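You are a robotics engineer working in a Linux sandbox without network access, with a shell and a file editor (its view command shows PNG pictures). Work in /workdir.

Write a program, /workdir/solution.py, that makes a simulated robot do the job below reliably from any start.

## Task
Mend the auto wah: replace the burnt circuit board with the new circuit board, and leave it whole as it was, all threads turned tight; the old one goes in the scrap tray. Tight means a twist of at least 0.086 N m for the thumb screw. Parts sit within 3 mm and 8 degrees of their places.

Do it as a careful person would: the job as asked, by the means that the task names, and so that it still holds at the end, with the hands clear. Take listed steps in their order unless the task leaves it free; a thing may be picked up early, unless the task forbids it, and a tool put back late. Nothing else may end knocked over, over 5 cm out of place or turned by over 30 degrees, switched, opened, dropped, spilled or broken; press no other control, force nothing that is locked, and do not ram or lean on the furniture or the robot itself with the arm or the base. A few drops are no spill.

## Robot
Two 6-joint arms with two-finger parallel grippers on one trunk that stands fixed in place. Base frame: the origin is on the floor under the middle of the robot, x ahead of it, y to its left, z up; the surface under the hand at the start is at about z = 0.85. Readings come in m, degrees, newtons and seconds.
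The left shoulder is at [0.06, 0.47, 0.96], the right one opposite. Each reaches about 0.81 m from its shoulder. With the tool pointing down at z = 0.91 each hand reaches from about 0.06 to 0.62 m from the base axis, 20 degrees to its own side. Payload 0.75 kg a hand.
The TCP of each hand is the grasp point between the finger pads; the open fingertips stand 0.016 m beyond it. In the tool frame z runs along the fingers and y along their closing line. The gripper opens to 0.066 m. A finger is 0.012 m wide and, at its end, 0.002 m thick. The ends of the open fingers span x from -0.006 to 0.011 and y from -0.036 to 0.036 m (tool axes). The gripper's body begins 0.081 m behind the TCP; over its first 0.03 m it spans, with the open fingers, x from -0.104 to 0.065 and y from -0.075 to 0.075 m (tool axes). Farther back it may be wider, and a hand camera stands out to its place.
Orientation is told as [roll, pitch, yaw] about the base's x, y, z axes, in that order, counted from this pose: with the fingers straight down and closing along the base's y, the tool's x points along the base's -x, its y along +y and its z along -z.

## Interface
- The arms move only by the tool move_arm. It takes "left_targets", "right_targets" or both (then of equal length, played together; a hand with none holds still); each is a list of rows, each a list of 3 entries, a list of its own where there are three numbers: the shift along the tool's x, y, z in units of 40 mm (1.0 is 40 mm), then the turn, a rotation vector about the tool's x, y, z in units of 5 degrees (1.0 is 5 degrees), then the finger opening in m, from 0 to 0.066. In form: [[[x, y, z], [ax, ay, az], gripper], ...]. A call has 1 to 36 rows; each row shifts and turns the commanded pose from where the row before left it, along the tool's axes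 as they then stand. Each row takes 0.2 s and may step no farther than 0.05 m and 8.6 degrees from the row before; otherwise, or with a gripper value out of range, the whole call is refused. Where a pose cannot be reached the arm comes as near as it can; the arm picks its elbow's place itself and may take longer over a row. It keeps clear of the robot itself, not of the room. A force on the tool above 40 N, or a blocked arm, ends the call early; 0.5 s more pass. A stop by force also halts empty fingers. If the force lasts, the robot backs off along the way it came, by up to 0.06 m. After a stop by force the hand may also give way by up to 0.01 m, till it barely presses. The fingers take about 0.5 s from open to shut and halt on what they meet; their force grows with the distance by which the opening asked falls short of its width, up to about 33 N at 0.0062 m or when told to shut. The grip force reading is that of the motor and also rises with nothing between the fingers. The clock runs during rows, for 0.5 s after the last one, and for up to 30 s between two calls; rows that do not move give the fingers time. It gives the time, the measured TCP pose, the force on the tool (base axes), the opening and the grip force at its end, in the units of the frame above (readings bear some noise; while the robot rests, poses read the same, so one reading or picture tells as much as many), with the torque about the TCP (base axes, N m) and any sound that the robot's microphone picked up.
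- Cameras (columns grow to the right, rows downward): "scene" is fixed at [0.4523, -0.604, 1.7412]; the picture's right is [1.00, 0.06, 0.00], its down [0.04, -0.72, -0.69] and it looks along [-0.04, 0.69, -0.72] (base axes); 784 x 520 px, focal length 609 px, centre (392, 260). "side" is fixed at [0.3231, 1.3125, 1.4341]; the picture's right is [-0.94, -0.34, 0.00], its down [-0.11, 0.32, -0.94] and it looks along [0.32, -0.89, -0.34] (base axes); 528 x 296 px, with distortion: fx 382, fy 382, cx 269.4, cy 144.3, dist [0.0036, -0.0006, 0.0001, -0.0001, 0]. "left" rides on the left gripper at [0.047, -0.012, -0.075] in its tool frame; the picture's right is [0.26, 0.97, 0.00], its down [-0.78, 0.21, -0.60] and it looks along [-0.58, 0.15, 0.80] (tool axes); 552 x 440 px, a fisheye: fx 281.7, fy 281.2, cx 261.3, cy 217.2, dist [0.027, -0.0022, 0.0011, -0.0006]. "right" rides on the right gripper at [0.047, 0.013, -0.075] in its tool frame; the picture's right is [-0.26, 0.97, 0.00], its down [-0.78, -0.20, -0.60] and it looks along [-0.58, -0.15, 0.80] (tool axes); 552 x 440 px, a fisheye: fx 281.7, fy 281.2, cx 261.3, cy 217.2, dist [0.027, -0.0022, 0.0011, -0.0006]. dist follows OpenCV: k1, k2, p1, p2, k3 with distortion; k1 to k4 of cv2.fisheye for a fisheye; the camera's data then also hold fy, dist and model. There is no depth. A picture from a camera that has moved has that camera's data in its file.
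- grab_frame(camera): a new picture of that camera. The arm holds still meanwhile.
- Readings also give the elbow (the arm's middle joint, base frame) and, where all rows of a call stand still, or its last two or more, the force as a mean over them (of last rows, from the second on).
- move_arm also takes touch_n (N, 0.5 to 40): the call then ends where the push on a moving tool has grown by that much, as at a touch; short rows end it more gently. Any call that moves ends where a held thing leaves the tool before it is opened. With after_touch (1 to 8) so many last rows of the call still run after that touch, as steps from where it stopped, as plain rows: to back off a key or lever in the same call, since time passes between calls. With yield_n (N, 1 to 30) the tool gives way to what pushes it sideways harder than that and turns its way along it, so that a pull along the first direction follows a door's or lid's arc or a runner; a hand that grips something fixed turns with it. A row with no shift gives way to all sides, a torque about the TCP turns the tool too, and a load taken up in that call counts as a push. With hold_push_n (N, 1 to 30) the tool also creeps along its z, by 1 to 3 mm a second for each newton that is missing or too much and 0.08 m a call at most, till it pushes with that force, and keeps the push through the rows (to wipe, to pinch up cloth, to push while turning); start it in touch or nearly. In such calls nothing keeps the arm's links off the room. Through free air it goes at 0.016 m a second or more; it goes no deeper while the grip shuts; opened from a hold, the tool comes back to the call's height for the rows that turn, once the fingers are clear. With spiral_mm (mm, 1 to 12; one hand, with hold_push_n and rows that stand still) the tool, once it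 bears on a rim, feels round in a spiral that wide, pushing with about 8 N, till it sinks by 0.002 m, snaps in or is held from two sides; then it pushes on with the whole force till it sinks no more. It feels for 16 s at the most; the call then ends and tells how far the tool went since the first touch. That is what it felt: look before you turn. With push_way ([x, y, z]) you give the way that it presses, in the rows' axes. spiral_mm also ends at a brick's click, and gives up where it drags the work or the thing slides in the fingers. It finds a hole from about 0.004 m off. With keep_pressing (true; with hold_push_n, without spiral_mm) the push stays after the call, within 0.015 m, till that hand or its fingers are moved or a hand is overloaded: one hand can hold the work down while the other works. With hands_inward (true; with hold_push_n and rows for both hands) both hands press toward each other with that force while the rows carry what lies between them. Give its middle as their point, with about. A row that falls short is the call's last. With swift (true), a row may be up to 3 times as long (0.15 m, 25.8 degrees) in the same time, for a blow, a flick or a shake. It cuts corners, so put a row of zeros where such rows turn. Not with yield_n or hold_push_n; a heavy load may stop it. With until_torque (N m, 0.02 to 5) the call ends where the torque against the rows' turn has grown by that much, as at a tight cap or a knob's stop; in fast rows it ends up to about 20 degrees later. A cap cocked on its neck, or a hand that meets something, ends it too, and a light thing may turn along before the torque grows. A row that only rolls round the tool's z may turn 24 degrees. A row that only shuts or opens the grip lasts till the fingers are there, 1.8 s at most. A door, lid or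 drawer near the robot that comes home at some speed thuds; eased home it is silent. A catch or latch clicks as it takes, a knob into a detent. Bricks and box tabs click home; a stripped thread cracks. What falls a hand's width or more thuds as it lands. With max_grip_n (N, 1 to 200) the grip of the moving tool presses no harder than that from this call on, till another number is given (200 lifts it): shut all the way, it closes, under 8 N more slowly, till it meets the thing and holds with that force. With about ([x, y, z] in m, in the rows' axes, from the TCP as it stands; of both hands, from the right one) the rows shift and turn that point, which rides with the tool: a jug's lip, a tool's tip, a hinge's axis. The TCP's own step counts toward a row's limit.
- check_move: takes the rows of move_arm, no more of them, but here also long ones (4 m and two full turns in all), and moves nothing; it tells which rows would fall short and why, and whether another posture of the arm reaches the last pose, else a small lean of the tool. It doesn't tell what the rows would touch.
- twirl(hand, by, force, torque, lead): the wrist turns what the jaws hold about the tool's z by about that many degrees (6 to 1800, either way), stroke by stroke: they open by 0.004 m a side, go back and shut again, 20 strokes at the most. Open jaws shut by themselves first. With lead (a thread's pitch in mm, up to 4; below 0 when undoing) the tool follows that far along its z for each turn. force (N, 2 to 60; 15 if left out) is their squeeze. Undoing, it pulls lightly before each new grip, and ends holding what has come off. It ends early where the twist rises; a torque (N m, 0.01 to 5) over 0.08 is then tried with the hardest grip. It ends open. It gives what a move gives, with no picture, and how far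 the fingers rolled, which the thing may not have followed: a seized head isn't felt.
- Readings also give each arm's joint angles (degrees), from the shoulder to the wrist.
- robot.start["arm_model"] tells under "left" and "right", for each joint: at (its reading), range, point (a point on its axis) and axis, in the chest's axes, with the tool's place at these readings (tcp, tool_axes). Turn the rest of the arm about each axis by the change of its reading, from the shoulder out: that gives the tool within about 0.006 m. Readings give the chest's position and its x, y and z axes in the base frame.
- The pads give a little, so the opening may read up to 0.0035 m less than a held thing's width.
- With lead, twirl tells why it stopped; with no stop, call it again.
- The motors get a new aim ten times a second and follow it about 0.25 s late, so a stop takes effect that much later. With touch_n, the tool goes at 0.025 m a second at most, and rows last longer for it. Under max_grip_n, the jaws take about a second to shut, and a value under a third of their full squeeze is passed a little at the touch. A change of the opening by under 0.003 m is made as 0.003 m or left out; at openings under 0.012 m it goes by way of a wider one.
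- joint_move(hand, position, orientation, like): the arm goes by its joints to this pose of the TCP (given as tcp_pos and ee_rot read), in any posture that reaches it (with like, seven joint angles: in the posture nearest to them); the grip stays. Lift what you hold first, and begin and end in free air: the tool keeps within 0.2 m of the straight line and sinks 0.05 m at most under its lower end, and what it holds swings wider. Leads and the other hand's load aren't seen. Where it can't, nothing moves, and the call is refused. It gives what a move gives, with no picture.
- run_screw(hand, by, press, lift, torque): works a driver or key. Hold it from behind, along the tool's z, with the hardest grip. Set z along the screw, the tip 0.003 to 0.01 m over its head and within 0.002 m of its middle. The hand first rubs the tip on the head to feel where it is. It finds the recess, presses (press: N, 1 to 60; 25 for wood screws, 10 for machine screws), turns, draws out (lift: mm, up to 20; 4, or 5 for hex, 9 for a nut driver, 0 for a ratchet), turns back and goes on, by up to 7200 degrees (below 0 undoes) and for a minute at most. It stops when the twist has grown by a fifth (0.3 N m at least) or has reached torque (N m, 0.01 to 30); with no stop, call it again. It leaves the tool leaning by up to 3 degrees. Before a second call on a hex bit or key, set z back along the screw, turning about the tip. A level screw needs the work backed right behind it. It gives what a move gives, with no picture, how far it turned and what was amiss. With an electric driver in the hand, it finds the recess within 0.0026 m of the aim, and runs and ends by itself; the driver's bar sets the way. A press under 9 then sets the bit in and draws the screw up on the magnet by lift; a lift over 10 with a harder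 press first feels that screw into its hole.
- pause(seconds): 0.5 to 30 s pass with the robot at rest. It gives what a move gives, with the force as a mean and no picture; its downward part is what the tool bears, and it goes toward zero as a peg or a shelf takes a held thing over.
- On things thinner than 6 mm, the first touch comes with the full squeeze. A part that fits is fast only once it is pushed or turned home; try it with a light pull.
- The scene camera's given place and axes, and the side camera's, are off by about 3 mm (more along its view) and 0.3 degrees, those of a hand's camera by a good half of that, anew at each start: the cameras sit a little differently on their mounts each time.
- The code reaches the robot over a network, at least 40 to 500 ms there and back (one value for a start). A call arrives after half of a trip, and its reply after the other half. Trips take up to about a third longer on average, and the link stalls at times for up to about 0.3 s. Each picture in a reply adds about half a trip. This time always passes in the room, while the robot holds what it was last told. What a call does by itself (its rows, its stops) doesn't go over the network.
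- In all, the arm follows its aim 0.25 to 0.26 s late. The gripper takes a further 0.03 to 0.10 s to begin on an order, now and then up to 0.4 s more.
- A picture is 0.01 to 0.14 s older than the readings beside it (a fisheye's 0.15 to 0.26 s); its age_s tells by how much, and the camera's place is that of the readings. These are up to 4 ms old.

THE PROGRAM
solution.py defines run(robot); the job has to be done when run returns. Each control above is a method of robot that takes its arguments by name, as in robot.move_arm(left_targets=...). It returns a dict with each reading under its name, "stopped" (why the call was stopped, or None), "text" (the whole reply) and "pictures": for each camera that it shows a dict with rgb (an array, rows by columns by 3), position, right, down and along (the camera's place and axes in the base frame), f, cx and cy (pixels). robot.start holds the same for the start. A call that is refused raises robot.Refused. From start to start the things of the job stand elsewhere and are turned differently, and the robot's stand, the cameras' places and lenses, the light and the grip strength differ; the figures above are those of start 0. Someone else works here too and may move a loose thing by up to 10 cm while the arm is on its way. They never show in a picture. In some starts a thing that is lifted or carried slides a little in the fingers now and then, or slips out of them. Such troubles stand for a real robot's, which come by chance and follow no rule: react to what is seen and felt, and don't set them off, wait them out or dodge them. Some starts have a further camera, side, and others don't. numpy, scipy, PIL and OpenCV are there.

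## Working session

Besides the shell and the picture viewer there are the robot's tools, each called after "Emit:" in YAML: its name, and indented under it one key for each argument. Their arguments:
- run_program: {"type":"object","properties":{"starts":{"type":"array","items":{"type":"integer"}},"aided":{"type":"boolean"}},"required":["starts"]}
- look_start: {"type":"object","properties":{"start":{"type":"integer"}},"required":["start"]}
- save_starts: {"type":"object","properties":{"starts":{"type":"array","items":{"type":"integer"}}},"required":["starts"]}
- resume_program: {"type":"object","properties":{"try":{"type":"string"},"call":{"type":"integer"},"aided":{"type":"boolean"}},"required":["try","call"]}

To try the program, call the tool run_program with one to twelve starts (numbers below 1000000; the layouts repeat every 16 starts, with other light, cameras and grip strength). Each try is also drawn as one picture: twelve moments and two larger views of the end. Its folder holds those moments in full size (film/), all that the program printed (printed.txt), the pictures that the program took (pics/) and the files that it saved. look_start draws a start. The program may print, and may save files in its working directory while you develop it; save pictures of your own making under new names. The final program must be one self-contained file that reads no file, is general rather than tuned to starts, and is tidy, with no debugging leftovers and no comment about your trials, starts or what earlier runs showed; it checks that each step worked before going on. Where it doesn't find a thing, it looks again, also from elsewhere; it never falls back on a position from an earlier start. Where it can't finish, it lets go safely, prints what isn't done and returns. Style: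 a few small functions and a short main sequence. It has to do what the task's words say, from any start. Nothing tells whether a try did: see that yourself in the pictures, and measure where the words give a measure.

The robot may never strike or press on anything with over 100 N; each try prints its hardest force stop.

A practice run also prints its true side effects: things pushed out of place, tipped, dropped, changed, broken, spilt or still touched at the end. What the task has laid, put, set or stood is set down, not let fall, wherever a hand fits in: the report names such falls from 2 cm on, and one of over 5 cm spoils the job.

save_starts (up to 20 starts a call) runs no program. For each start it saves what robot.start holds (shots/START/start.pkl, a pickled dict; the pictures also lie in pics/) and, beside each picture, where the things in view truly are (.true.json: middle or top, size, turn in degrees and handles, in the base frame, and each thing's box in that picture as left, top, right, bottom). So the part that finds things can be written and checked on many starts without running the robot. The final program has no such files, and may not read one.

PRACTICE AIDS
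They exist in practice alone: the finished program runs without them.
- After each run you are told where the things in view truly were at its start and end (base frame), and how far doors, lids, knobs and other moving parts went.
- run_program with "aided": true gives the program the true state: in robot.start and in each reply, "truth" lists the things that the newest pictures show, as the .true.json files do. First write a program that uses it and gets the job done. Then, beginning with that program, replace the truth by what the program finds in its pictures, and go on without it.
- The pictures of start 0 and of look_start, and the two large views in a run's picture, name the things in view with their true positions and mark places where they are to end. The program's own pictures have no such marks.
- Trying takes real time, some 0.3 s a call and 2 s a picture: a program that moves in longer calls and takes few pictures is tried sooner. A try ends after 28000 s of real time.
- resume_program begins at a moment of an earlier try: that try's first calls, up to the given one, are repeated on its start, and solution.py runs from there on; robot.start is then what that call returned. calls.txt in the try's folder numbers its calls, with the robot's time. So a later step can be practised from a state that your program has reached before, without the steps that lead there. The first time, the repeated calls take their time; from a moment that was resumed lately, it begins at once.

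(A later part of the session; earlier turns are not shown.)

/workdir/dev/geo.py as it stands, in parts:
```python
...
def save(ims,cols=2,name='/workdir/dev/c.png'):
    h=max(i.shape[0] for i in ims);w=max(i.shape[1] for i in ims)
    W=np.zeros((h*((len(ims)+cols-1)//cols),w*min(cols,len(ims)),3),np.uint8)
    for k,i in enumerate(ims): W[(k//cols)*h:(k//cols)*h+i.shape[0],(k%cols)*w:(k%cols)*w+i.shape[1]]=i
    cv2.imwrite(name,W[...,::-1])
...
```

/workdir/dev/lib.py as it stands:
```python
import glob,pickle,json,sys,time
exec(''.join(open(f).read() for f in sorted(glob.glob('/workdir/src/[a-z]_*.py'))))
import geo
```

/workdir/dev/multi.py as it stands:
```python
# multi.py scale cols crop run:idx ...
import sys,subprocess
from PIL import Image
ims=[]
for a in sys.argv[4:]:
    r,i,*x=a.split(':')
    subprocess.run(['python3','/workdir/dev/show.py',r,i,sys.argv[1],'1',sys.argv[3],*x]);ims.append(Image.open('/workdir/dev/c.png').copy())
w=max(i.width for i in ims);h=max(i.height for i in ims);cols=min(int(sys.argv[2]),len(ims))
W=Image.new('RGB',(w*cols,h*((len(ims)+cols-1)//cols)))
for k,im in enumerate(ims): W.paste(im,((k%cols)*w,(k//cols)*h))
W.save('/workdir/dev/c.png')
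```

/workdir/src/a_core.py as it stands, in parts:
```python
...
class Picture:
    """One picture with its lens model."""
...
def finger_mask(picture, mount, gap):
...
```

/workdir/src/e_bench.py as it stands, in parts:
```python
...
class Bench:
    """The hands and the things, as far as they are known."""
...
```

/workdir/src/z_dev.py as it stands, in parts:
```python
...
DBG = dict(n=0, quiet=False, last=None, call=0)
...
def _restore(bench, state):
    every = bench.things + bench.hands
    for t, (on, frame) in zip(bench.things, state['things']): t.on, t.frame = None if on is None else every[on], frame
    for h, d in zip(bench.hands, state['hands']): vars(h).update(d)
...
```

```bash
cd /workdir && python3 dev/multi.py 0.9 3 - 017_start6:41 017_start6:42 017_start9:43 017_start9:44 017_start1:40 017_start3:40; grep -n "LOOK\|STEP\|PLAN" runs/017_start1/log.txt | cut -c1-230 | sed -n '22,75p'
```

```text
53:   LOOK 19 #86 left [-1.3 -0.2  0.5  0.4 -0.8  0. ] plate 0.92 [0.0, 0.0, 0.0] [0.0, 0.0, 0.0] | screw 0.00 [0.0, 50.8, 6.4] [0.0, 0.0, 0.0] | screw 0.72 [0.2, -51.3, 6.3] [0.0, 0.0, 0.0]
55:   LOOK 20 #90 left [-1.2 -0.3  0.4  0.4 -0.8  0.3] plate 0.90 [0.0, 0.0, 0.0] [0.0, 0.0, 0.0] | screw 0.00 [0.0, 50.8, 6.4] [0.0, 0.0, 0.0] | screw 0.75 [0.2, -51.2, 6.8] [0.0, 0.0, 0.0]
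57:   LOOK 21 #94 left [-0.6  0.3  0.4  0.4 -0.7  0.3] plate 0.92 [0.0, 0.0, 0.0] [0.0, 0.0, 0.0] | screw 0.00 [0.0, 50.8, 6.4] [0.0, 0.0, 0.0] | screw 0.72 [0.3, -51.2, 6.8] [0.0, 0.0, 0.0]
60:=== STEP take off the back plate #97 t=194
61:   PLAN back plate left yaw 0 lean 0 to None [0.4089 0.2954 0.853 ] 0 cost 0.35
64:   LOOK 22 #102 left [ 0.7  0.2  0.6  0.5 -1.2  0.5] plate 0.89 [0.0, 0.0, 0.0] [0.0, 0.0, 0.0] | screw 1.00 [-0.0, 50.8, 7.1] [0.0, 0.0, 0.0] | screw 1.00 [0.2, -51.1, 5.8] [0.0, 0.0, 0.0]
65:   PLAN back plate left yaw 0 lean 0 to None [0.4089 0.2954 0.853 ] 0 cost 0.35
68:   LOOK 23 #106 left [ 0.2  0.1  0.4  0.6 -1.3  0.3] plate 0.85 [0.0, 0.0, 0.0] [0.0, 0.0, 0.0] | screw 1.00 [-0.1, 50.9, 7.1] [0.0, 0.0, 0.0] | screw 0.80 [0.1, -51.2, 5.6] [0.0, 0.0, 0.0]
71:   LOOK 24 #110 left [ 0.1  0.   0.7  0.5 -1.3  0.3] plate 0.95 [0.0, 0.0, 0.0] [0.0, 0.0, 0.0] | screw 1.00 [-0.2, 50.9, 7.1] [0.0, 0.0, 0.0] | screw 0.85 [-0.0, -51.3, 6.0] [0.0, 0.0, 0.0]
75:   LOOK 25 #116 left [ 0.1  0.   0.7  0.5 -1.3  0.3] plate 0.92 [-1.2, -0.1, -21.9] [0.3, 0.1, 0.3]
81:   LOOK 26 #123 left [ 0.2  0.   0.1  0.8 -1.1  0.3] plate 0.99 [406.8, 295.7, 853.0] [0.0, 0.0, -0.4] | screw 1.00 [-0.1, 50.9, 8.3] [0.0, 0.0, 0.0] | screw 0.89 [0.1, -51.2, 8.1] [0.0, 0.0, 0.0]
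89:=== STEP take out the battery #124 t=228
90:   PLAN battery left yaw 0 lean 0 to None [0.5139 0.2654 0.85  ] 0 cost 0.36
93:   LOOK 27 #129 left [ 0.  -0.1  0.7  0.8 -1.3  0.6] battery 0.81 [0.6, -15.8, 1.6] [0.0, 0.0, -0.1] | board 0.84 [0.1, 0.0, -24.0] [0.0, 0.0, 0.0] | case 0.97 [408.9, 120.4, 908.0] [0.0, 0.0, -0.2]
94:   PLAN battery left yaw 0 lean 0 to None [0.5139 0.2654 0.85  ] 0 cost 0.36
97:   LOOK 28 #133 left [ 0.  -0.4  0.7  0.7 -1.3  0.4] battery 0.74 [0.6, -15.9, 1.6] [0.0, 0.0, -0.1] | board 0.77 [0.1, 0.0, -24.0] [0.0, 0.0, 0.1] | case 0.93 [408.9, 120.4, 908.0] [0.0, 0.0, -0.2]
99:   LOOK 29 #136 left [ 0.  -0.3  0.4  0.8 -1.3  0.2] battery 0.67 [0.1, -15.9, 1.6] [0.0, 0.0, -0.3] | board 0.79 [0.1, 0.0, -24.0] [0.0, 0.0, 0.1] | case 0.90 [408.9, 120.4, 908.0] [0.0, 0.0, -0.2]
108:   LOOK 30 #147 left [ 0.  -0.3  0.4  0.8 -1.3  0.2] battery 1.00 [-1.2, -0.0, -21.5] [-0.6, 0.5, -0.2]
115:   LOOK 31 #155 left [ 0.1 -0.3  1.   0.8 -1.4  0.2] battery 0.78 [513.0, 265.1, 850.0] [0.0, 0.0, -0.0]
123:=== STEP take out the burnt board #156 t=266
124:   PLAN burnt board left yaw 90 lean 0 to None [0.5139 0.3704 0.85  ] 0 cost 11.61
127:   LOOK 32 #161 left [-0.1 -0.   0.7  1.1 -1.3  0.3] board 0.97 [0.0, 0.5, -24.0] [0.0, 0.0, 0.0] | case 0.92 [408.9, 120.4, 908.0] [0.0, 0.0, -0.2]
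128:   PLAN burnt board left yaw 90 lean 0 to None [0.5139 0.3704 0.85  ] 0 cost 11.61
131:   LOOK 33 #165 left [-0.  -0.   0.5  1.2 -1.2  0.2] board 0.95 [-0.0, 0.5, -24.0] [0.0, 0.0, 0.0] | case 0.95 [408.9, 120.4, 908.0] [0.0, 0.0, -0.2]
133:   LOOK 34 #168 left [-0.  -0.3  0.3  1.1 -1.2  0.2] board 0.82 [-0.0, 0.4, -24.0] [0.0, 0.0, 0.0] | case 0.89 [408.9, 120.4, 908.0] [0.0, 0.0, -0.2]
138:   LOOK 35 #175 left [-0.  -0.3  0.3  1.1 -1.2  0.2] board 0.89 [-27.9, 0.0, -21.6] [0.0, -0.1, -90.0]
144:   LOOK 36 #182 left [ 0.  -0.2  0.2  1.4 -0.8  0.2] board 0.92 [512.9, 370.2, 850.0] [0.0, 0.0, -0.2]
151:=== STEP fit the new board #183 t=301
152:   PLAN new board left yaw 60 lean -12 to case [ 0.     0.    -0.024] 0 cost 2.19
155:   LOOK 37 #189 left [ 0.5 -0.4  1.9  1.1 -1.1  0.5] board 0.87 [356.8, -83.9, 850.0] [0.0, 0.0, 85.0]
156:   PLAN new board left yaw 60 lean -12 to case [ 0.     0.    -0.024] 0 cost 2.20
159:   LOOK 38 #193 left [ 0.6  0.9  1.2  1.1 -1.   0.3] board 0.80 [356.8, -83.9, 850.0] [0.0, 0.0, 85.0]
162:   LOOK 39 #197 left [ 0.5  0.8  1.1  1.  -1.   0.2] board 0.84 [356.8, -83.9, 850.0] [0.0, 0.0, 85.0]
164:   LOOK 40 #200 left [ 0.3  1.3  1.5  1.  -1.   0.1] board 0.79 [356.8, -83.9, 850.0] [0.0, 0.0, 85.0]
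178:   LOOK 41 #217 left [ 0.5  0.9  0.1  1.2 -0.6  0.4] case 0.89 [408.9, 120.4, 908.0] [0.0, 0.0, -0.2] | board 0.88 [-22.1, -12.7, -24.6] [10.0, -5.6, -60.5]
182:   LOOK 42 #222 left [-0.   0.  -0.4  1.2 -0.7  0.2] board 0.89 [-22.1, -12.7, -24.6] [10.3, -5.6, -60.4] | case 0.78 [408.9, 120.4, 908.0] [0.0, 0.0, -0.2]
190:   LOOK 43 #231 left [ 0.   0.  -0.7  1.2 -0.8  0.2] board 0.89 [-22.1, -12.7, -24.6] [10.3, -5.8, -60.4] | case 0.82 [408.9, 120.4, 908.0] [0.0, 0.0, -0.2]
193:   LOOK 44 #234 left [-0.3 -0.1 -0.7  1.2 -0.8  0.2] board 0.88 [-22.1, -12.7, -24.7] [10.2, -5.6, -60.3] | case 0.84 [408.9, 120.4, 908.0] [0.0, 0.0, -0.2]
202:   LOOK 45 #243 left [-0.8  0.3 -0.7  1.2 -0.8  0.3] board 0.88 [-22.0, -12.7, -24.9] [10.5, -5.5, -60.2] | case 0.91 [408.9, 120.4, 908.0] [0.0, 0.0, -0.2]
214:   LOOK 46 #249 left [-0.8  0.6 -0.5  1.2 -0.8  0.4] board 0.84 [0.4, -0.1, -24.1] [-0.2, 0.1, -0.0] | case 0.70 [408.9, 120.4, 908.0] [0.0, 0.0, -0.2]
223:=== STEP put the burnt board in the scrap tray #250 t=390
224:   PLAN burnt board left yaw 90 lean 0 to None [ 0.3339 -0.0346  0.85  ] 0 cost 2.76
226:   LOOK 47 #254 left [-0.8  0.6  0.4  1.3 -0.9  0.4] board 0.89 [512.5, 370.1, 850.0] [0.0, 0.0, -0.3]
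227:   PLAN burnt board left yaw 90 lean 0 to None [ 0.3339 -0.0346  0.85  ] 0 cost 2.76
230:   LOOK 48 #258 left [ 0.2 -0.4  0.2  1.3 -0.8 -0. ] board 0.92 [512.5, 370.1, 850.0] [0.0, 0.0, -0.3]
232:   LOOK 49 #261 left [ 0.2 -0.6  0.2  1.4 -0.8 -0.2] board 0.91 [512.5, 370.1, 850.0] [0.0, 0.0, -0.3]
241:   LOOK 50 #272 left [ 0.2 -0.6  0.2  1.4 -0.8 -0.2] board 0.88 [-26.6, -0.3, -22.0] [0.2, 0.1, -89.1]
248:   LOOK 51 #280 left [ 0.2 -0.6  0.8  0.9 -1.  -0.2] board 0.92 [333.7, -34.8, 850.0] [0.0, 0.0, -0.3]
257:   PLAN burnt board right yaw 90 lean -4 to scrap tray [0.    0.    0.004] 165 cost 0.26
260:   LOOK 52 #287 right [-0.   0.  -0.4  0.6  0.9 -0.1] board 0.85 [334.2, -35.8, 850.0] [0.0, 0.0, 0.1]
261:   PLAN burnt board right yaw 90 lean -4 to scrap tray [0.    0.    0.004] 165 cost 0.22
264:   LOOK 53 #291 right [ 0.1 -1.1 -1.   0.6  0.8 -0.3] board 0.83 [334.2, -35.8, 850.0] [0.0, 0.0, 0.1]
267:   LOOK 54 #295 right [ 0.1 -1.3 -1.   0.6  0.8 -0.4] board 0.80 [334.2, -35.8, 850.0] [0.0, 0.0, 0.1]
269:   LOOK 55 #298 right [ 0.3 -1.4 -1.   0.6  0.8 -0.3] board 0.79 [334.2, -35.8, 850.0] [0.0, 0.0, 0.1]
```

View /workdir/dev/c.png

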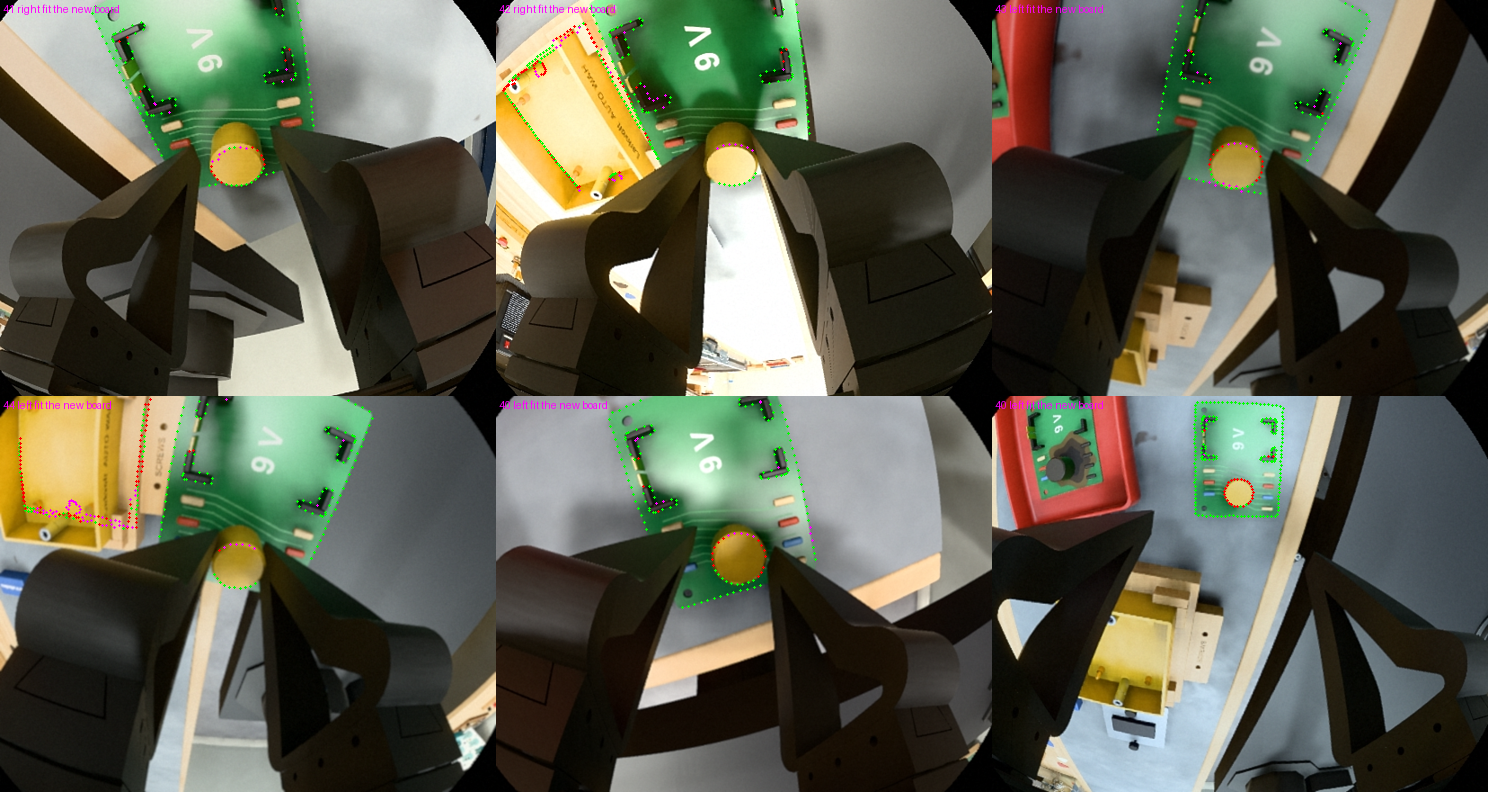

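```bash
cd /workdir && for s in 6 9; do echo S$s; grep -n "LOOK\|STEP\|PLAN\|mount" runs/017_start$s/log.txt | cut -c1-200 | awk 'NR<7 || NR>26' ; done
```

```text
S6
1:   mount left [ 0.0471 -0.0104 -0.0729] 1.0
2:   mount right [ 0.0465  0.0116 -0.077 ] 0.9705882352941176
3:=== STEP find the things #0 t=0
7:   LOOK 1 #7 right [-0.  -0.  -1.9 -2.5 -3.5  0.2] plate 0.84 [0.0, 0.0, 0.0] [0.0, 0.0, 0.0] | case 0.85 [358.3, -32.3, 908.0] [0.0, 0.0, 0.2]
8:=== STEP undo the first screw #7 t=12
9:   LOOK 2 #11 left [ 0.4  0.6  0.   2.3 -0.1 -0.7] plate 0.97 [0.0, 0.0, 0.0] [0.0, 0.0, 0.0] | screw 1.00 [-0.1, 51.0, 2.8] [0.0, 0.0, 0.0] | screw 0.97 [-0.1, -51.0, 2.6] [0.0, 0.0, 0.0]
60:=== STEP take off the back plate #99 t=228
61:   PLAN back plate left yaw 0 lean 12 to None [0.3583 0.1427 0.853 ] 0 cost 2.25
64:   LOOK 22 #105 left [ 1.4  2.  -0.6  2.1 -0.5 -0.1] plate 0.98 [0.0, 0.0, 0.0] [0.0, 0.0, 0.0] | screw 1.00 [-0.4, 50.9, 7.0] [0.0, 0.0, 0.0] | screw 1.00 [-0.1, -50.4, 7.2] [0.0, 0.0, 0.0]
65:   PLAN back plate left yaw 0 lean 12 to None [0.3583 0.1427 0.853 ] 0 cost 2.32
69:   LOOK 23 #110 left [ 1.5  1.9 -0.4  1.9 -0.5 -0.2] plate 0.86 [0.0, 0.0, 0.0] [0.0, 0.0, 0.0] | screw 0.60 [-0.5, 51.0, 6.8] [0.0, 0.0, 0.0] | screw 1.00 [-0.2, -50.5, 7.3] [0.0, 0.0, 0.0]
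72:   LOOK 24 #114 left [ 1.5  1.9 -0.4  2.  -0.5 -0.4] plate 0.86 [0.0, 0.0, 0.0] [0.0, 0.0, 0.0] | screw 0.00 [-0.5, 51.0, 6.8] [0.0, 0.0, 0.0] | screw 0.30 [-0.2, -50.5, 7.3] [0.0, 0.0, 0.0]
76:   LOOK 25 #120 left [ 1.5  1.9 -0.4  2.  -0.5 -0.4] plate 0.96 [4.9, 0.0, -23.3] [0.0, 12.1, -0.0]
83:   LOOK 26 #128 left [ 1.6  2.   0.1  1.9 -0.2 -0.2] plate 1.00 [358.9, 141.6, 853.0] [0.0, 0.0, 0.3] | screw 0.25 [-0.5, 51.0, 6.8] [0.0, 0.0, 0.0] | screw 0.04 [-0.2, -50.5, 7.3] [0.0, 0.0, 0.0]
91:=== STEP take out the battery #129 t=276
92:   PLAN battery right yaw 0 lean 0 to None [ 0.3433 -0.1723  0.85  ] 0 cost 0.48
95:   LOOK 27 #135 right [ 0.5 -0.3 -2.7 -2.8 -3.4  0.4] battery 0.81 [0.5, -15.4, 1.6] [0.0, 0.0, -0.1] | board 0.92 [-0.1, -0.3, -24.0] [0.0, 0.0, -0.2] | case 0.81 [358.3, -32.3, 908.0] [0.0, 0.0, 
96:   PLAN battery right yaw 0 lean 0 to None [ 0.3433 -0.1723  0.85  ] 0 cost 0.48
99:   LOOK 28 #139 right [ 0.7 -0.5 -2.9 -2.7 -3.3  0.9] battery 0.76 [0.5, -15.4, 1.6] [0.0, 0.0, -0.2] | board 0.89 [-0.1, -0.3, -24.0] [0.0, 0.0, -0.2] | case 0.90 [358.3, -32.3, 908.0] [0.0, 0.0, 
101:   LOOK 29 #142 right [ 0.5 -0.7 -2.6 -2.8 -3.2  1. ] battery 0.67 [0.2, -15.4, 1.6] [0.0, 0.0, -0.2] | board 0.86 [-0.1, -0.3, -24.0] [0.0, 0.0, -0.2] | case 0.89 [358.3, -32.3, 908.0] [0.0, 0.0,
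108:   LOOK 30 #151 right [ 0.5 -0.7 -2.6 -2.8 -3.2  1. ] battery 0.47 [-2.7, 0.4, -21.3] [0.2, 0.5, 0.0]
114:   LOOK 31 #158 right [ 0.6 -0.7 -0.9 -2.7 -3.2  1. ] battery 0.81 [342.6, -173.8, 850.0] [0.0, 0.0, -0.0]
123:=== STEP take out the burnt board #159 t=322
124:   PLAN burnt board right yaw 90 lean 4 to scrap tray [0.    0.    0.004] 0 cost 0.09
127:   LOOK 32 #164 right [-0.3 -0.2 -3.3 -2.6 -3.1  0.3] board 0.91 [-0.2, -0.2, -24.0] [0.0, 0.0, -0.2] | case 0.96 [358.3, -32.3, 908.0] [0.0, 0.0, 0.2]
128:   PLAN burnt board right yaw 90 lean 4 to scrap tray [0.    0.    0.004] 0 cost 0.09
131:   LOOK 33 #168 right [-0.3 -0.5 -3.6 -2.7 -3.2  0.7] board 0.86 [-0.1, -0.1, -24.0] [0.0, 0.0, -0.3] | case 0.96 [358.3, -32.3, 908.0] [0.0, 0.0, 0.2]
133:   LOOK 34 #171 right [-0.7 -0.7 -3.5 -2.6 -3.2  0.9] board 0.82 [-0.1, -0.2, -24.0] [0.0, 0.0, -0.3] | case 0.99 [358.3, -32.3, 908.0] [0.0, 0.0, 0.2]
138:   LOOK 35 #178 right [-0.9 -0.7 -0.2 -2.8 -3.9  0.4] tray 0.98 [455.6, -208.7, 850.0] [0.0, 0.0, 179.5] | board 0.85 [-26.9, -0.1, -19.4] [-4.1, 0.4, -90.3]
141:   LOOK 36 #182 right [ 0.1 -1.5  0.7 -3.1 -3.9  0.1] board 0.94 [-26.9, -0.1, -19.3] [-3.9, 0.5, -90.3] | tray 1.00 [455.6, -208.7, 850.0] [0.0, 0.0, 179.5]
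146:   LOOK 37 #187 right [ 0.3 -0.8  0.4 -3.2 -3.8  0.4] board 0.93 [-26.9, 0.2, -19.2] [-3.9, 1.6, -90.4] | tray 0.98 [455.6, -208.7, 850.0] [0.0, 0.0, 179.5]
158:   LOOK 38 #193 right [ 0.6 -1.5  0.7 -2.6 -3.4  1.7] board 0.90 [-2.0, -2.5, 5.7] [-0.9, 1.5, 1.9] | tray 0.80 [455.6, -208.7, 850.0] [0.0, 0.0, 179.5]
167:=== STEP fit the new board #194 t=388
168:   PLAN new board right yaw 90 lean 8 to case [ 0.     0.    -0.024] 0 cost 0.38
171:   LOOK 39 #199 right [ 0.7 -1.3 -0.6 -3.1 -3.2  1.8] board 0.85 [281.9, -259.4, 850.0] [0.0, 0.0, 159.5]
172:   PLAN new board right yaw 90 lean 8 to case [ 0.     0.    -0.024] 0 cost 0.38
175:   LOOK 40 #203 right [ 0.4 -1.1 -0.6 -3.  -3.1  2.7] board 0.82 [281.9, -259.4, 850.0] [0.0, 0.0, 159.5]
179:   LOOK 41 #208 right [ 0.4 -0.9 -0.3 -3.  -2.9  2.9] board 0.78 [281.9, -259.4, 850.0] [0.0, 0.0, 159.5]
184:   LOOK 42 #215 right [ 0.4 -0.9 -0.3 -3.  -2.9  2.9] case 0.43 [358.3, -32.3, 908.0] [0.0, 0.0, 0.2] | board 0.81 [-28.5, 0.7, -17.9] [-7.8, 0.0, -91.8]
S9
1:   mount left [ 0.0469 -0.0132 -0.0753] 0.9705882352941176
2:   mount right [ 0.046   0.0133 -0.0775] 0.9852941176470589
3:=== STEP find the things #0 t=0
7:   LOOK 1 #7 left [-0.4 -0.4  2.6 -4.8  1.8  4.1] plate 0.74 [0.0, 0.0, 0.0] [0.0, 0.0, 0.0] | case 0.97 [366.5, 174.1, 908.0] [0.0, 0.0, -0.2]
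8:=== STEP undo the first screw #7 t=12
9:   LOOK 2 #10 left [ 0.5 -0.4  2.7 -5.5  2.3  4.5] plate 0.89 [0.0, 0.0, 0.0] [0.0, 0.0, 0.0] | screw 0.97 [-0.0, 50.9, 2.6] [0.0, 0.0, 0.0] | screw 0.88 [-0.0, -51.0, 2.6] [0.0, 0.0, 0.0]
62:   LOOK 22 #100 left [-0.7  2.6  2.4 -5.4  3.5  4.1] plate 0.87 [0.0, 0.0, 0.0] [0.0, 0.0, 0.0] | screw 0.00 [0.1, 50.4, 7.1] [0.0, 0.0, 0.0] | screw 0.69 [0.3, -51.0, 7.7] [0.0, 0.0, 0.0]
64:=== STEP take off the back plate #102 t=239
65:   PLAN back plate left yaw 0 lean 0 to None [0.3665 0.3491 0.853 ] 0 cost 0.35
68:   LOOK 23 #107 left [-0.1  2.5  2.1 -5.9  3.3  4. ] plate 0.87 [0.0, 0.0, 0.0] [0.0, 0.0, 0.0] | screw 1.00 [-0.1, 50.5, 7.7] [0.0, 0.0, 0.0] | screw 0.92 [0.3, -50.9, 6.0] [0.0, 0.0, 0.0]
69:   PLAN back plate left yaw 0 lean 0 to None [0.3665 0.3491 0.853 ] 0 cost 0.35
72:   LOOK 24 #111 left [-0.2  2.5  1.4 -5.8  3.1  4.3] plate 0.86 [0.0, 0.0, 0.0] [0.0, 0.0, 0.0] | screw 0.94 [-0.1, 50.6, 7.5] [0.0, 0.0, 0.0] | screw 0.76 [0.2, -50.9, 5.6] [0.0, 0.0, 0.0]
74:   LOOK 25 #114 left [-0.3  2.3  1.5 -5.9  3.1  4.6] plate 0.89 [0.0, 0.0, 0.0] [0.0, 0.0, 0.0] | screw 0.80 [-0.3, 50.6, 7.5] [0.0, 0.0, 0.0] | screw 0.83 [0.1, -51.0, 6.0] [0.0, 0.0, 0.0]
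79:   LOOK 26 #121 left [-0.3  2.3  1.5 -5.9  3.1  4.6] plate 0.88 [-1.6, -0.2, -20.7] [-0.2, -0.5, -0.4]
86:   LOOK 27 #129 left [-0.3  2.2  1.2 -6.2  1.3  4.2] plate 0.96 [367.6, 350.0, 853.0] [0.0, 0.0, 0.4] | screw 0.10 [-0.3, 50.6, 7.5] [0.0, 0.0, 0.0] | screw 0.14 [0.1, -51.0, 6.0] [0.0, 0.0, 0.0]
94:=== STEP take out the battery #130 t=284
95:   PLAN battery left yaw 0 lean 0 to None [0.4715 0.3191 0.85  ] 0 cost 0.39
98:   LOOK 28 #135 left [ 0.   1.1  2.3 -5.6  2.9  4. ] battery 0.84 [0.8, -15.1, 1.6] [0.0, 0.0, -0.1] | board 0.86 [-0.1, 0.1, -24.0] [0.0, 0.0, -0.3] | case 0.91 [366.5, 174.1, 908.0] [0.0, 0.0, -0
99:   PLAN battery left yaw 0 lean 0 to None [0.4715 0.3191 0.85  ] 0 cost 0.39
102:   LOOK 29 #139 left [ 1.2  1.1  2.1 -5.5  3.   4.9] battery 0.69 [1.4, -15.2, 1.6] [0.0, 0.0, -0.0] | board 0.80 [-0.1, 0.2, -24.0] [0.0, 0.0, -0.3] | case 0.84 [366.5, 174.1, 908.0] [0.0, 0.0, -
104:   LOOK 30 #142 left [ 1.3  1.2  1.8 -5.4  3.1  5.1] battery 0.54 [0.3, -15.4, 1.6] [0.0, 0.0, -0.4] | board 0.80 [-0.1, 0.2, -24.0] [0.0, 0.0, -0.3] | case 0.81 [366.5, 174.1, 908.0] [0.0, 0.0, -
110:   LOOK 31 #150 left [ 1.3  1.2  1.8 -5.4  3.1  5.1] battery 0.69 [-2.0, 0.0, -24.4] [-0.4, -0.2, -0.4]
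116:   LOOK 32 #157 left [ 1.4  1.1  2.  -5.3  3.   5.1] battery 0.72 [469.0, 320.8, 850.0] [0.0, 0.0, 0.7]
124:=== STEP take out the burnt board #158 t=330
125:   PLAN burnt board left yaw 105 lean -8 to scrap tray [0.    0.    0.004] -165 cost 0.71
128:   LOOK 33 #163 left [ 2.3 -0.1  4.3 -5.8  2.6  4.6] board 0.95 [0.1, 0.3, -24.0] [0.0, 0.0, -0.4] | case 0.86 [366.5, 174.1, 908.0] [0.0, 0.0, -0.2]
129:   PLAN burnt board left yaw 105 lean -8 to scrap tray [0.    0.    0.004] -165 cost 0.73
132:   LOOK 34 #167 left [ 3.   0.5  3.7 -5.6  2.5  5.5] board 0.89 [0.0, 0.3, -24.0] [0.0, 0.0, -0.4] | case 0.91 [366.5, 174.1, 908.0] [0.0, 0.0, -0.2]
135:   LOOK 35 #171 left [ 4.   0.9  3.5 -5.4  2.5  5.9] board 0.83 [-0.0, 0.3, -24.0] [0.0, 0.0, -0.3] | case 0.95 [366.5, 174.1, 908.0] [0.0, 0.0, -0.2]
142:   LOOK 36 #180 left [ 3.3  0.8  3.4 -5.5  2.9  6.4] tray 1.00 [437.2, -15.4, 850.0] [0.0, 0.0, 178.8] | board 0.81 [-25.4, 6.6, -24.7] [7.7, 2.4, -104.8]
146:   LOOK 37 #185 left [ 4.6  4.4 -0.1 -5.3  2.9  6.9] board 0.83 [-25.5, 6.4, -25.0] [7.9, 2.2, -104.8] | tray 0.51 [437.2, -15.4, 850.0] [0.0, 0.0, 178.8]
148:   LOOK 38 #188 left [ 4.3  4.7 -0.1 -5.4  3.   7.2] board 0.85 [-25.5, 6.4, -25.1] [7.9, 2.3, -104.8] | tray 0.53 [437.2, -15.4, 850.0] [0.0, 0.0, 178.8]
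151:   LOOK 39 #191 left [ 4.3  4.7 -0.1 -5.4  3.   7.2] board 0.84 [-25.4, 6.4, -25.1] [7.9, 1.9, -104.6] | tray 0.35 [437.2, -15.4, 850.0] [0.0, 0.0, 178.8]
162:   LOOK 40 #197 left [ 4.6  5.7  0.1 -5.6  3.3  7.3] board 0.95 [-3.2, -0.4, -0.4] [-0.0, -0.4, -164.1] | tray 0.51 [437.2, -15.4, 850.0] [0.0, 0.0, 178.8]
170:=== STEP fit the new board #198 t=402
171:   PLAN new board left yaw 90 lean 0 to case [ 0.     0.    -0.024] 0 cost 0.00
174:   LOOK 41 #203 left [ 3.8  5.3  2.9 -5.3  3.5  7. ] board 0.83 [298.8, -1.9, 850.0] [0.0, 0.0, 2.2]
175:   PLAN new board left yaw 90 lean 0 to case [ 0.     0.    -0.024] 0 cost 0.00
179:   LOOK 42 #209 left [ 5.8  4.6  2.7 -5.1  3.4  8.3] board 0.78 [298.8, -1.9, 850.0] [0.0, 0.0, 2.2]
182:   LOOK 43 #213 left [ 6.3  4.3  2.6 -5.   3.5  8.7] board 0.78 [298.8, -1.9, 850.0] [0.0, 0.0, 2.2]
188:   LOOK 44 #221 left [ 6.3  4.3  2.6 -5.   3.5  8.7] case 0.27 [366.5, 174.1, 908.0] [0.0, 0.0, -0.2] | board 0.90 [-26.0, 0.0, -21.9] [-0.3, -0.6, -90.0]
```

```bash
cd /workdir && grep -n "LOOK\|STEP\|PLAN\|TRUE blue\|lowered" runs/017_start1/log.txt | cut -c1-260 | awk '/put the battery back/,/put the back plate/' | cut -d: -f2- | head -50; python3 dev/multi.py 1.3 4 120,0,420,240 017_start1:28 017_start1:29 017_start1:30 017_start1:31  017_start9:29 017_start9:30 017_start9:31 017_start9:32 017_start6:28 017_start6:29 017_start6:30 017_start6:31
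```

```text
=== STEP put the battery back #327 t=493
   PLAN battery left yaw 0 lean 0 to new board [ 0.     -0.016   0.0016] 0 cost 0.00
   LOOK 61 #333 left [ 0.2 -0.5  1.8  0.8 -1.  -0.2] battery 0.97 [512.9, 264.6, 850.0] [0.0, 0.0, -0.9]
   PLAN battery left yaw 0 lean 0 to new board [ 0.     -0.016   0.0016] 0 cost 0.00
   LOOK 62 #337 left [ 0.1 -1.   1.1  0.8 -1.  -0.5] battery 0.67 [512.9, 264.6, 850.0] [0.0, 0.0, -0.9]
   LOOK 63 #340 left [ 0.1 -1.   1.1  0.8 -1.  -0.5] battery 0.42 [512.9, 264.6, 850.0] [0.0, 0.0, -0.9]
   LOOK 64 #349 left [ 0.5  0.5  0.8  0.9 -0.9  0.4] board 0.79 [0.2, -0.4, -24.1] [-0.2, 0.1, 0.0] | case 0.98 [408.9, 120.4, 908.0] [0.0, 0.0, -0.2] | battery 0.55 [-1.9, 0.3, -20.2] [1.0, 0.1, -0.3]
   lowered to [-1.  -0.2  3.4 -0.  -0.2  0.1]
   LOOK 65 #353 left [ 0.  -0.5  0.4  0.7 -1.1  0.5] battery 0.95 [-2.0, 0.3, -19.5] [0.6, 0.1, 0.3] | board 0.80 [0.4, -0.2, -24.1] [-0.2, 0.1, 0.1] | case 0.95 [408.9, 120.4, 908.0] [0.0, 0.0, -0.2]
   lowered to [-0.3  0.9  0.3  0.3 -0.5  0. ]
   LOOK 66 #358 left [-0.1 -0.8  0.6  0.6 -1.2  0.4] battery 0.68 [-2.0, 0.2, -19.5] [0.3, 0.3, 0.3] | board 0.82 [0.4, -0.1, -24.1] [-0.2, 0.1, 0.1] | case 0.92 [408.9, 120.4, 908.0] [0.0, 0.0, -0.2]
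   lowered to [ 0.7 -0.1 -0.1  0.3 -0.6 -0.2]
   LOOK 67 #369 left [-0.5 -0.6  0.5  0.6 -1.2  0.3] battery 0.68 [-2.0, 0.2, -19.5] [0.4, 0.5, -0.0] | board 0.81 [0.4, -0.2, -24.1] [-0.2, 0.1, 0.0] | case 0.90 [408.9, 120.4, 908.0] [0.0, 0.0, -0.2]
   TRUE blue battery [0.41, 0.104, 0.894] -90.0 0 [0.885, 0.903]
   LOOK 68 #375 left [ 0.  -0.5  0.7  0.6 -1.3  0.4] battery 0.71 [2.1, -15.8, 0.3] [-1.2, -2.0, -0.3] | board 0.70 [0.4, -0.3, -24.1] [-0.2, 0.1, 0.0] | case 0.97 [408.9, 120.4, 908.0] [0.0, 0.0, -0.2]
   TRUE blue battery [0.41, 0.104, 0.894] -90.0 0 [0.886, 0.903]
   PLAN battery left yaw 0 lean 0 to new board [ 0.     -0.016   0.0016] 0 cost 0.00
   LOOK 69 #381 left [ 0.2 -0.5  0.7  0.7 -1.3  0.5] battery 0.70 [2.0, -16.0, 0.3] [-1.2, -2.0, -0.3] | board 0.78 [0.4, -0.2, -24.1] [-0.2, 0.1, 0.0] | case 0.95 [408.9, 120.4, 908.0] [0.0, 0.0, -0.2]
   PLAN battery left yaw 0 lean 0 to new board [ 0.     -0.016   0.0016] 0 cost 0.00
   LOOK 70 #385 left [-0.2 -0.8  0.6  0.8 -1.3  0.4] battery 0.71 [1.7, -16.1, 0.3] [-1.2, -2.0, -0.4] | board 0.78 [0.5, -0.2, -24.1] [-0.2, 0.1, 0.1] | case 0.96 [408.9, 120.4, 908.0] [0.0, 0.0, -0.2]
   LOOK 71 #388 left [-0.  -0.4  0.6  0.8 -1.4  0.3] battery 0.56 [1.1, -16.0, 0.2] [-1.2, -2.0, -0.2] | board 0.74 [0.5, 0.0, -24.1] [-0.2, 0.1, -0.0] | case 0.87 [408.9, 120.4, 908.0] [0.0, 0.0, -0.2]
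   LOOK 72 #395 left [ 0.2  0.5  0.4  0.9 -1.1  0.4] board 0.79 [-0.1, 0.4, -24.1] [-0.2, 0.1, 0.1] | case 0.96 [408.9, 120.4, 908.0] [0.0, 0.0, -0.2] | battery 0.61 [-2.3, 0.6, -21.1] [2.0, 2.3, 0.1]
   lowered to [-0.1  1.   2.6 -0.1 -0.3 -0.2]
   LOOK 73 #399 left [ 0.  -0.8  0.6  0.8 -1.2  0.5] battery 0.95 [-2.4, 0.5, -20.2] [2.2, 2.1, 0.3] | board 0.84 [0.1, 0.5, -24.1] [-0.2, 0.1, 0.1] | case 0.88 [408.9, 120.4, 908.0] [0.0, 0.0, -0.2]
   lowered to [-0.6  1.2  2.3  0.3 -0.5 -0.1]
   LOOK 74 #402 left [-0.3 -1.1  0.7  0.7 -1.2  0.3] battery 0.71 [-2.4, 0.4, -20.1] [2.1, 2.4, 0.3] | board 0.81 [0.0, 0.5, -24.1] [-0.2, 0.1, 0.0] | case 0.89 [408.9, 120.4, 908.0] [0.0, 0.0, -0.2]
   lowered to [-0.7  0.7  0.2 -0.  -0.7 -0.1]
   LOOK 75 #406 left [-0.3 -1.1  0.8  0.7 -1.2  0.3] battery 0.85 [-2.5, 0.4, -20.2] [1.5, 2.5, 0.2] | board 0.84 [-0.2, 0.3, -24.1] [-0.2, 0.1, -0.2] | case 0.89 [408.9, 120.4, 908.0] [0.0, 0.0, -0.2]
   TRUE blue battery [0.409, 0.106, 0.894] -90.0 1 [0.885, 0.903]
   LOOK 76 #412 left [-0.3 -0.7  0.5  0.6 -1.3  0.4] battery 0.81 [1.9, -15.4, 0.8] [-0.8, 4.3, 0.3] | board 0.74 [-0.2, 0.3, -24.1] [-0.2, 0.1, -0.1] | case 0.94 [408.9, 120.4, 908.0] [0.0, 0.0, -0.2]
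   TRUE blue battery [0.409, 0.105, 0.894] -90.0 0 [0.886, 0.903]
   PLAN battery left yaw 0 lean 0 to new board [ 0.     -0.016   0.0016] 0 cost 0.00
   LOOK 77 #417 left [ 0.2 -0.7  0.5  0.7 -1.2  0.7] battery 0.88 [-0.2, -15.4, 1.0] [-0.8, 4.3, 0.2] | board 0.80 [-0.3, 0.2, -24.1] [-0.2, 0.1, -0.2] | case 0.93 [408.9, 120.4, 908.0] [0.0, 0.0, -0.2]
   PLAN battery left yaw 0 lean 0 to new board [ 0.     -0.016   0.0016] 0 cost 0.00
   LOOK 78 #421 left [ 0.3 -0.7  0.4  0.7 -1.2  0.5] battery 0.76 [0.9, -15.4, 0.9] [-0.8, 4.3, 0.3] | board 0.78 [-0.2, 0.3, -24.1] [-0.2, 0.1, 0.0] | case 0.89 [408.9, 120.4, 908.0] [0.0, 0.0, -0.2]
   LOOK 79 #425 left [ 0.  -0.6  0.6  0.8 -1.1  0.4] battery 0.79 [1.0, -15.5, 0.9] [-0.8, 4.3, 0.2] | board 0.80 [-0.2, 0.4, -24.1] [-0.2, 0.1, 0.1] | case 0.84 [408.9, 120.4, 908.0] [0.0, 0.0, -0.2]
   LOOK 80 #436 left [ 0.6  0.   0.3  0.9 -1.   0.4] board 0.79 [-0.3, 0.2, -24.1] [-0.2, 0.1, -0.1] | case 0.96 [408.9, 120.4, 908.0] [0.0, 0.0, -0.2] | battery 0.55 [-2.5, 0.2, -23.7] [0.4, 3.1, 0.1]
   lowered to [-0.5  0.3  2.1 -0.3 -0.2  0. ]
   LOOK 81 #440 left [ 0.4 -1.   0.7  0.7 -1.2  0.4] battery 0.79 [-2.7, 0.6, -23.1] [0.8, 3.2, 1.4] | board 0.82 [-0.1, 0.3, -24.1] [-0.2, 0.1, -0.1] | case 0.88 [408.9, 120.4, 908.0] [0.0, 0.0, -0.2]
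   lowered to [-1.   1.2  0.2  0.1 -0.5  0.2]
   LOOK 82 #443 left [ 0.2 -1.2  0.9  0.6 -1.2  0.3] battery 0.79 [-2.8, 0.7, -23.0] [1.2, 3.3, 1.4] | board 0.77 [-0.2, 0.2, -24.1] [-0.2, 0.1, -0.2] | case 0.86 [408.9, 120.4, 908.0] [0.0, 0.0, -0.2]
   lowered to [ 2.   0.9  1.4  0.  -1.1  0.3]
   LOOK 83 #448 left [-0.1 -1.2  1.1  0.6 -1.3  0.3] battery 0.82 [-2.6, 0.8, -23.3] [1.4, 3.8, 1.3] | board 0.83 [-0.0, 0.4, -24.1] [-0.2, 0.1, -0.4] | case 0.80 [408.9, 120.4, 908.0] [0.0, 0.0, -0.2]
   TRUE blue battery [0.408, 0.105, 0.897] -92.0 8 [0.885, 0.909]
   LOOK 84 #454 left [ 0.1 -1.   0.8  0.6 -1.3  0.4] battery 0.76 [2.1, -15.5, 1.2] [0.1, 3.0, -0.1] | board 0.75 [0.0, 0.3, -24.1] [-0.2, 0.1, -0.5] | case 0.92 [408.9, 120.4, 908.0] [0.0, 0.0, -0.2]
   TRUE blue battery [0.409, 0.105, 0.894] -91.0 0 [0.886, 0.903]
   PLAN battery left yaw 0 lean 0 to new board [ 0.     -0.016   0.0016] 0 cost 0.00
   LOOK 85 #459 left [ 0.5 -0.6  0.8  0.6 -1.2  0.6] battery 0.82 [0.2, -15.3, 1.2] [0.1, 3.0, -0.2] | board 0.76 [-0.2, 0.2, -24.1] [-0.2, 0.1, -0.5] | case 0.97 [408.9, 120.4, 908.0] [0.0, 0.0, -0.2]
   PLAN battery left yaw 0 lean 0 to new board [ 0.     -0.016   0.0016] 0 cost 0.00
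   LOOK 86 #463 left [ 0.4 -0.8  0.3  0.6 -1.3  0.4] battery 0.78 [1.3, -15.4, 1.2] [0.1, 3.0, -0.2] | board 0.73 [-0.1, 0.3, -24.1] [-0.2, 0.1, -0.3] | case 0.91 [408.9, 120.4, 908.0] [0.0, 0.0, -0.2]
```

View /workdir/dev/c.png

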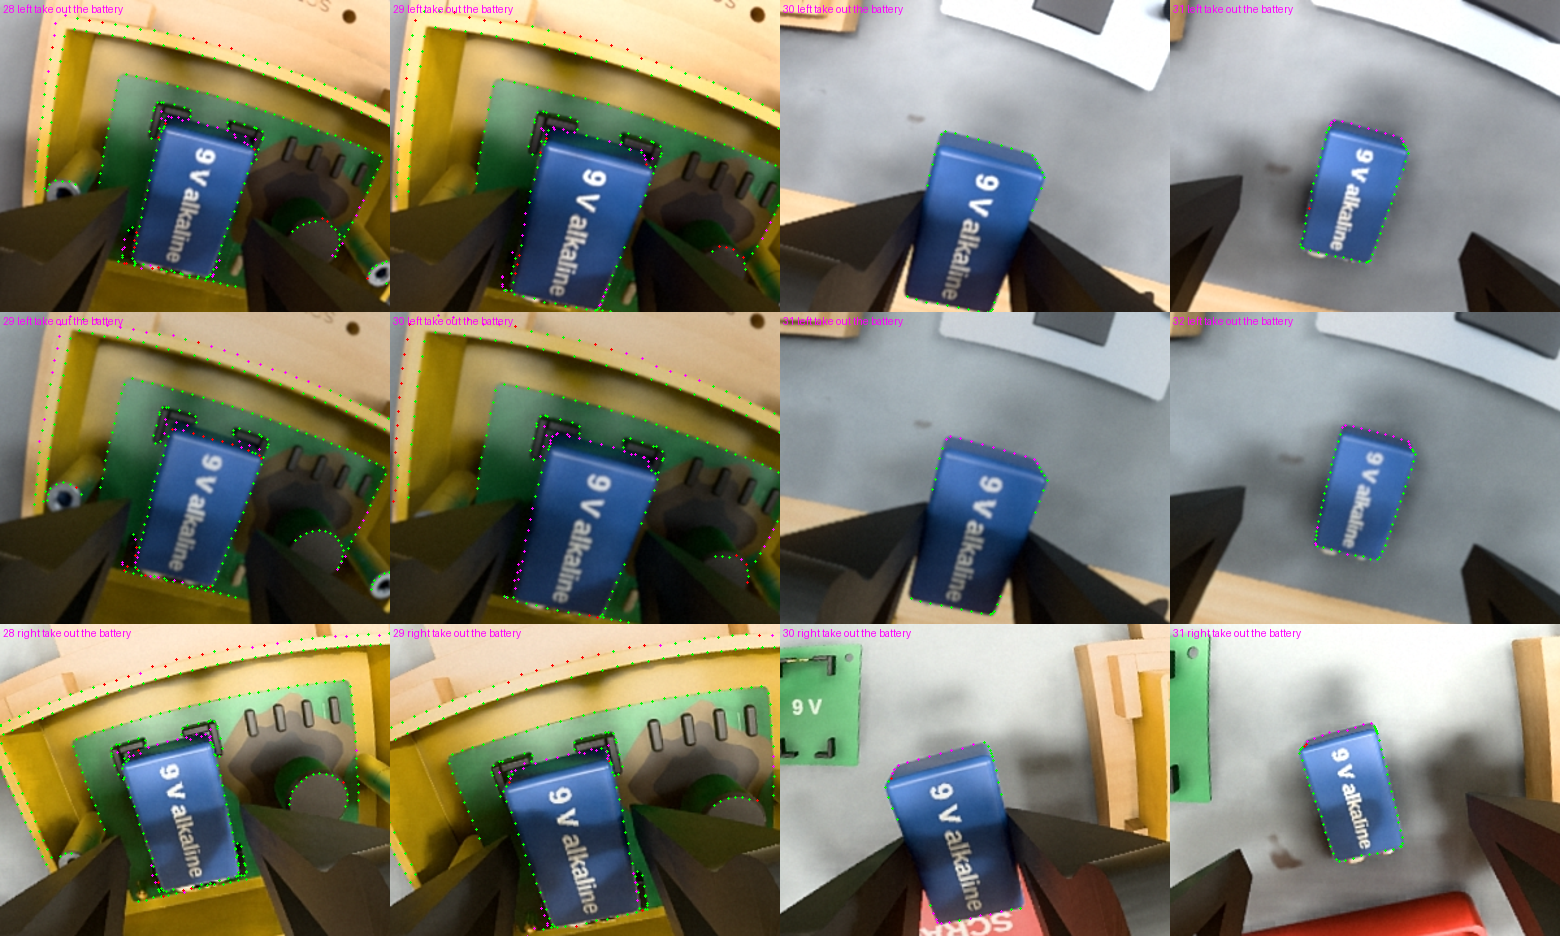

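```bash
cd /workdir && cat > dev/rep.py <<'E'
exec(open('/workdir/dev/lib.py').read())
DBG['quiet']=True
from PIL import Image, ImageDraw
class FakeRobot:
    def __init__(s,run): s.start=pickle.load(open(f'/workdir/runs/{run}/start.pkl','rb'))
_B={}
def get_bench(run):
    if run not in _B: _B[run]=FakeRobot(run)
    r=_B[run]
    if not hasattr(r,'hands'): r.hands=Bench(r).hands
    global Hand
    H=Hand; it=iter(r.hands); Hand=lambda *a: next(it)
    try: b=Bench(r)
    finally: Hand=H
    return b
def load(run,i):
    b=get_bench(run); s=pickle.load(open(f'/workdir/runs/{run}/shot{i:03d}.pkl','rb'))
    _restore(b,s['state']); h=b.hands[s['cam']=='right']
    p=Picture({**s['pic'],'rgb':cv2.imdecode(s['pic']['rgb'],1)}); p.hidden=finger_mask(p,h.mount,h.gap)
    return b,h,p,{b.things[k]:v for k,v in s['spreads']},s
def nshots(run): return len(glob.glob(f'/workdir/runs/{run}/shot*.pkl'))
def draw(p,sc=1,crop=None,text='',extra=()):
    im=Image.fromarray(p.data['rgb'])
    if crop: im=im.crop(crop)
    im=im.resize((int(im.width*sc),int(im.height*sc)),Image.BICUBIC);D=ImageDraw.Draw(im)
    o0=np.array(crop[:2] if crop else (0,0))
    for uv,ok,c in getattr(p,'fit',[]):
        for q,o,k in zip((uv+.5-o0)*sc,ok,c): D.ellipse([q[0]-1,q[1]-1,q[0]+1,q[1]+1],fill=(0,255,0) if o and k else (255,0,0) if o else (255,0,255))
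    for q in extra:
        q=(q+.5-o0)*sc; D.ellipse([q[0]-1,q[1]-1,q[0]+1,q[1]+1],fill=(0,255,255))
    D.text((3,3),text,fill=(255,0,255)); return im
def sheet(ims,cols=3,name='/workdir/dev/c.png'):
    w=max(i.width for i in ims);h=max(i.height for i in ims);cols=min(cols,len(ims))
    W=Image.new('RGB',(w*cols,h*((len(ims)+cols-1)//cols)))
    for k,im in enumerate(ims): W.paste(im,((k%cols)*w,(k//cols)*h))
    W.save(name)
E
cat > dev/t_bat.py <<'E'
exec(open('/workdir/dev/rep.py').read())
ims=[]
for run,i in [('017_start1',29),('017_start1',63),('017_start1',65),('017_start1',66),('017_start1',68),('017_start9',30),('017_start6',29),('017_start6',30)]:
    b,h,p,sp,s=load(run,i)
    im=draw(p,3,(180,50,350,250),f'{run} {i}')
    c=p.rgb; L=np.log((c[...,2]+10)/(c[...,1]+10))
    ims+= [im, Image.fromarray(np.clip(128+L*160,0,255).astype(np.uint8)).crop((180,50,350,250)).resize((510,600),Image.BICUBIC).convert('RGB')]
ims=[i.resize((340,400)) for i in ims]
sheet(ims,6)
E
python3 dev/t_bat.py
```

```text
(no output)
```

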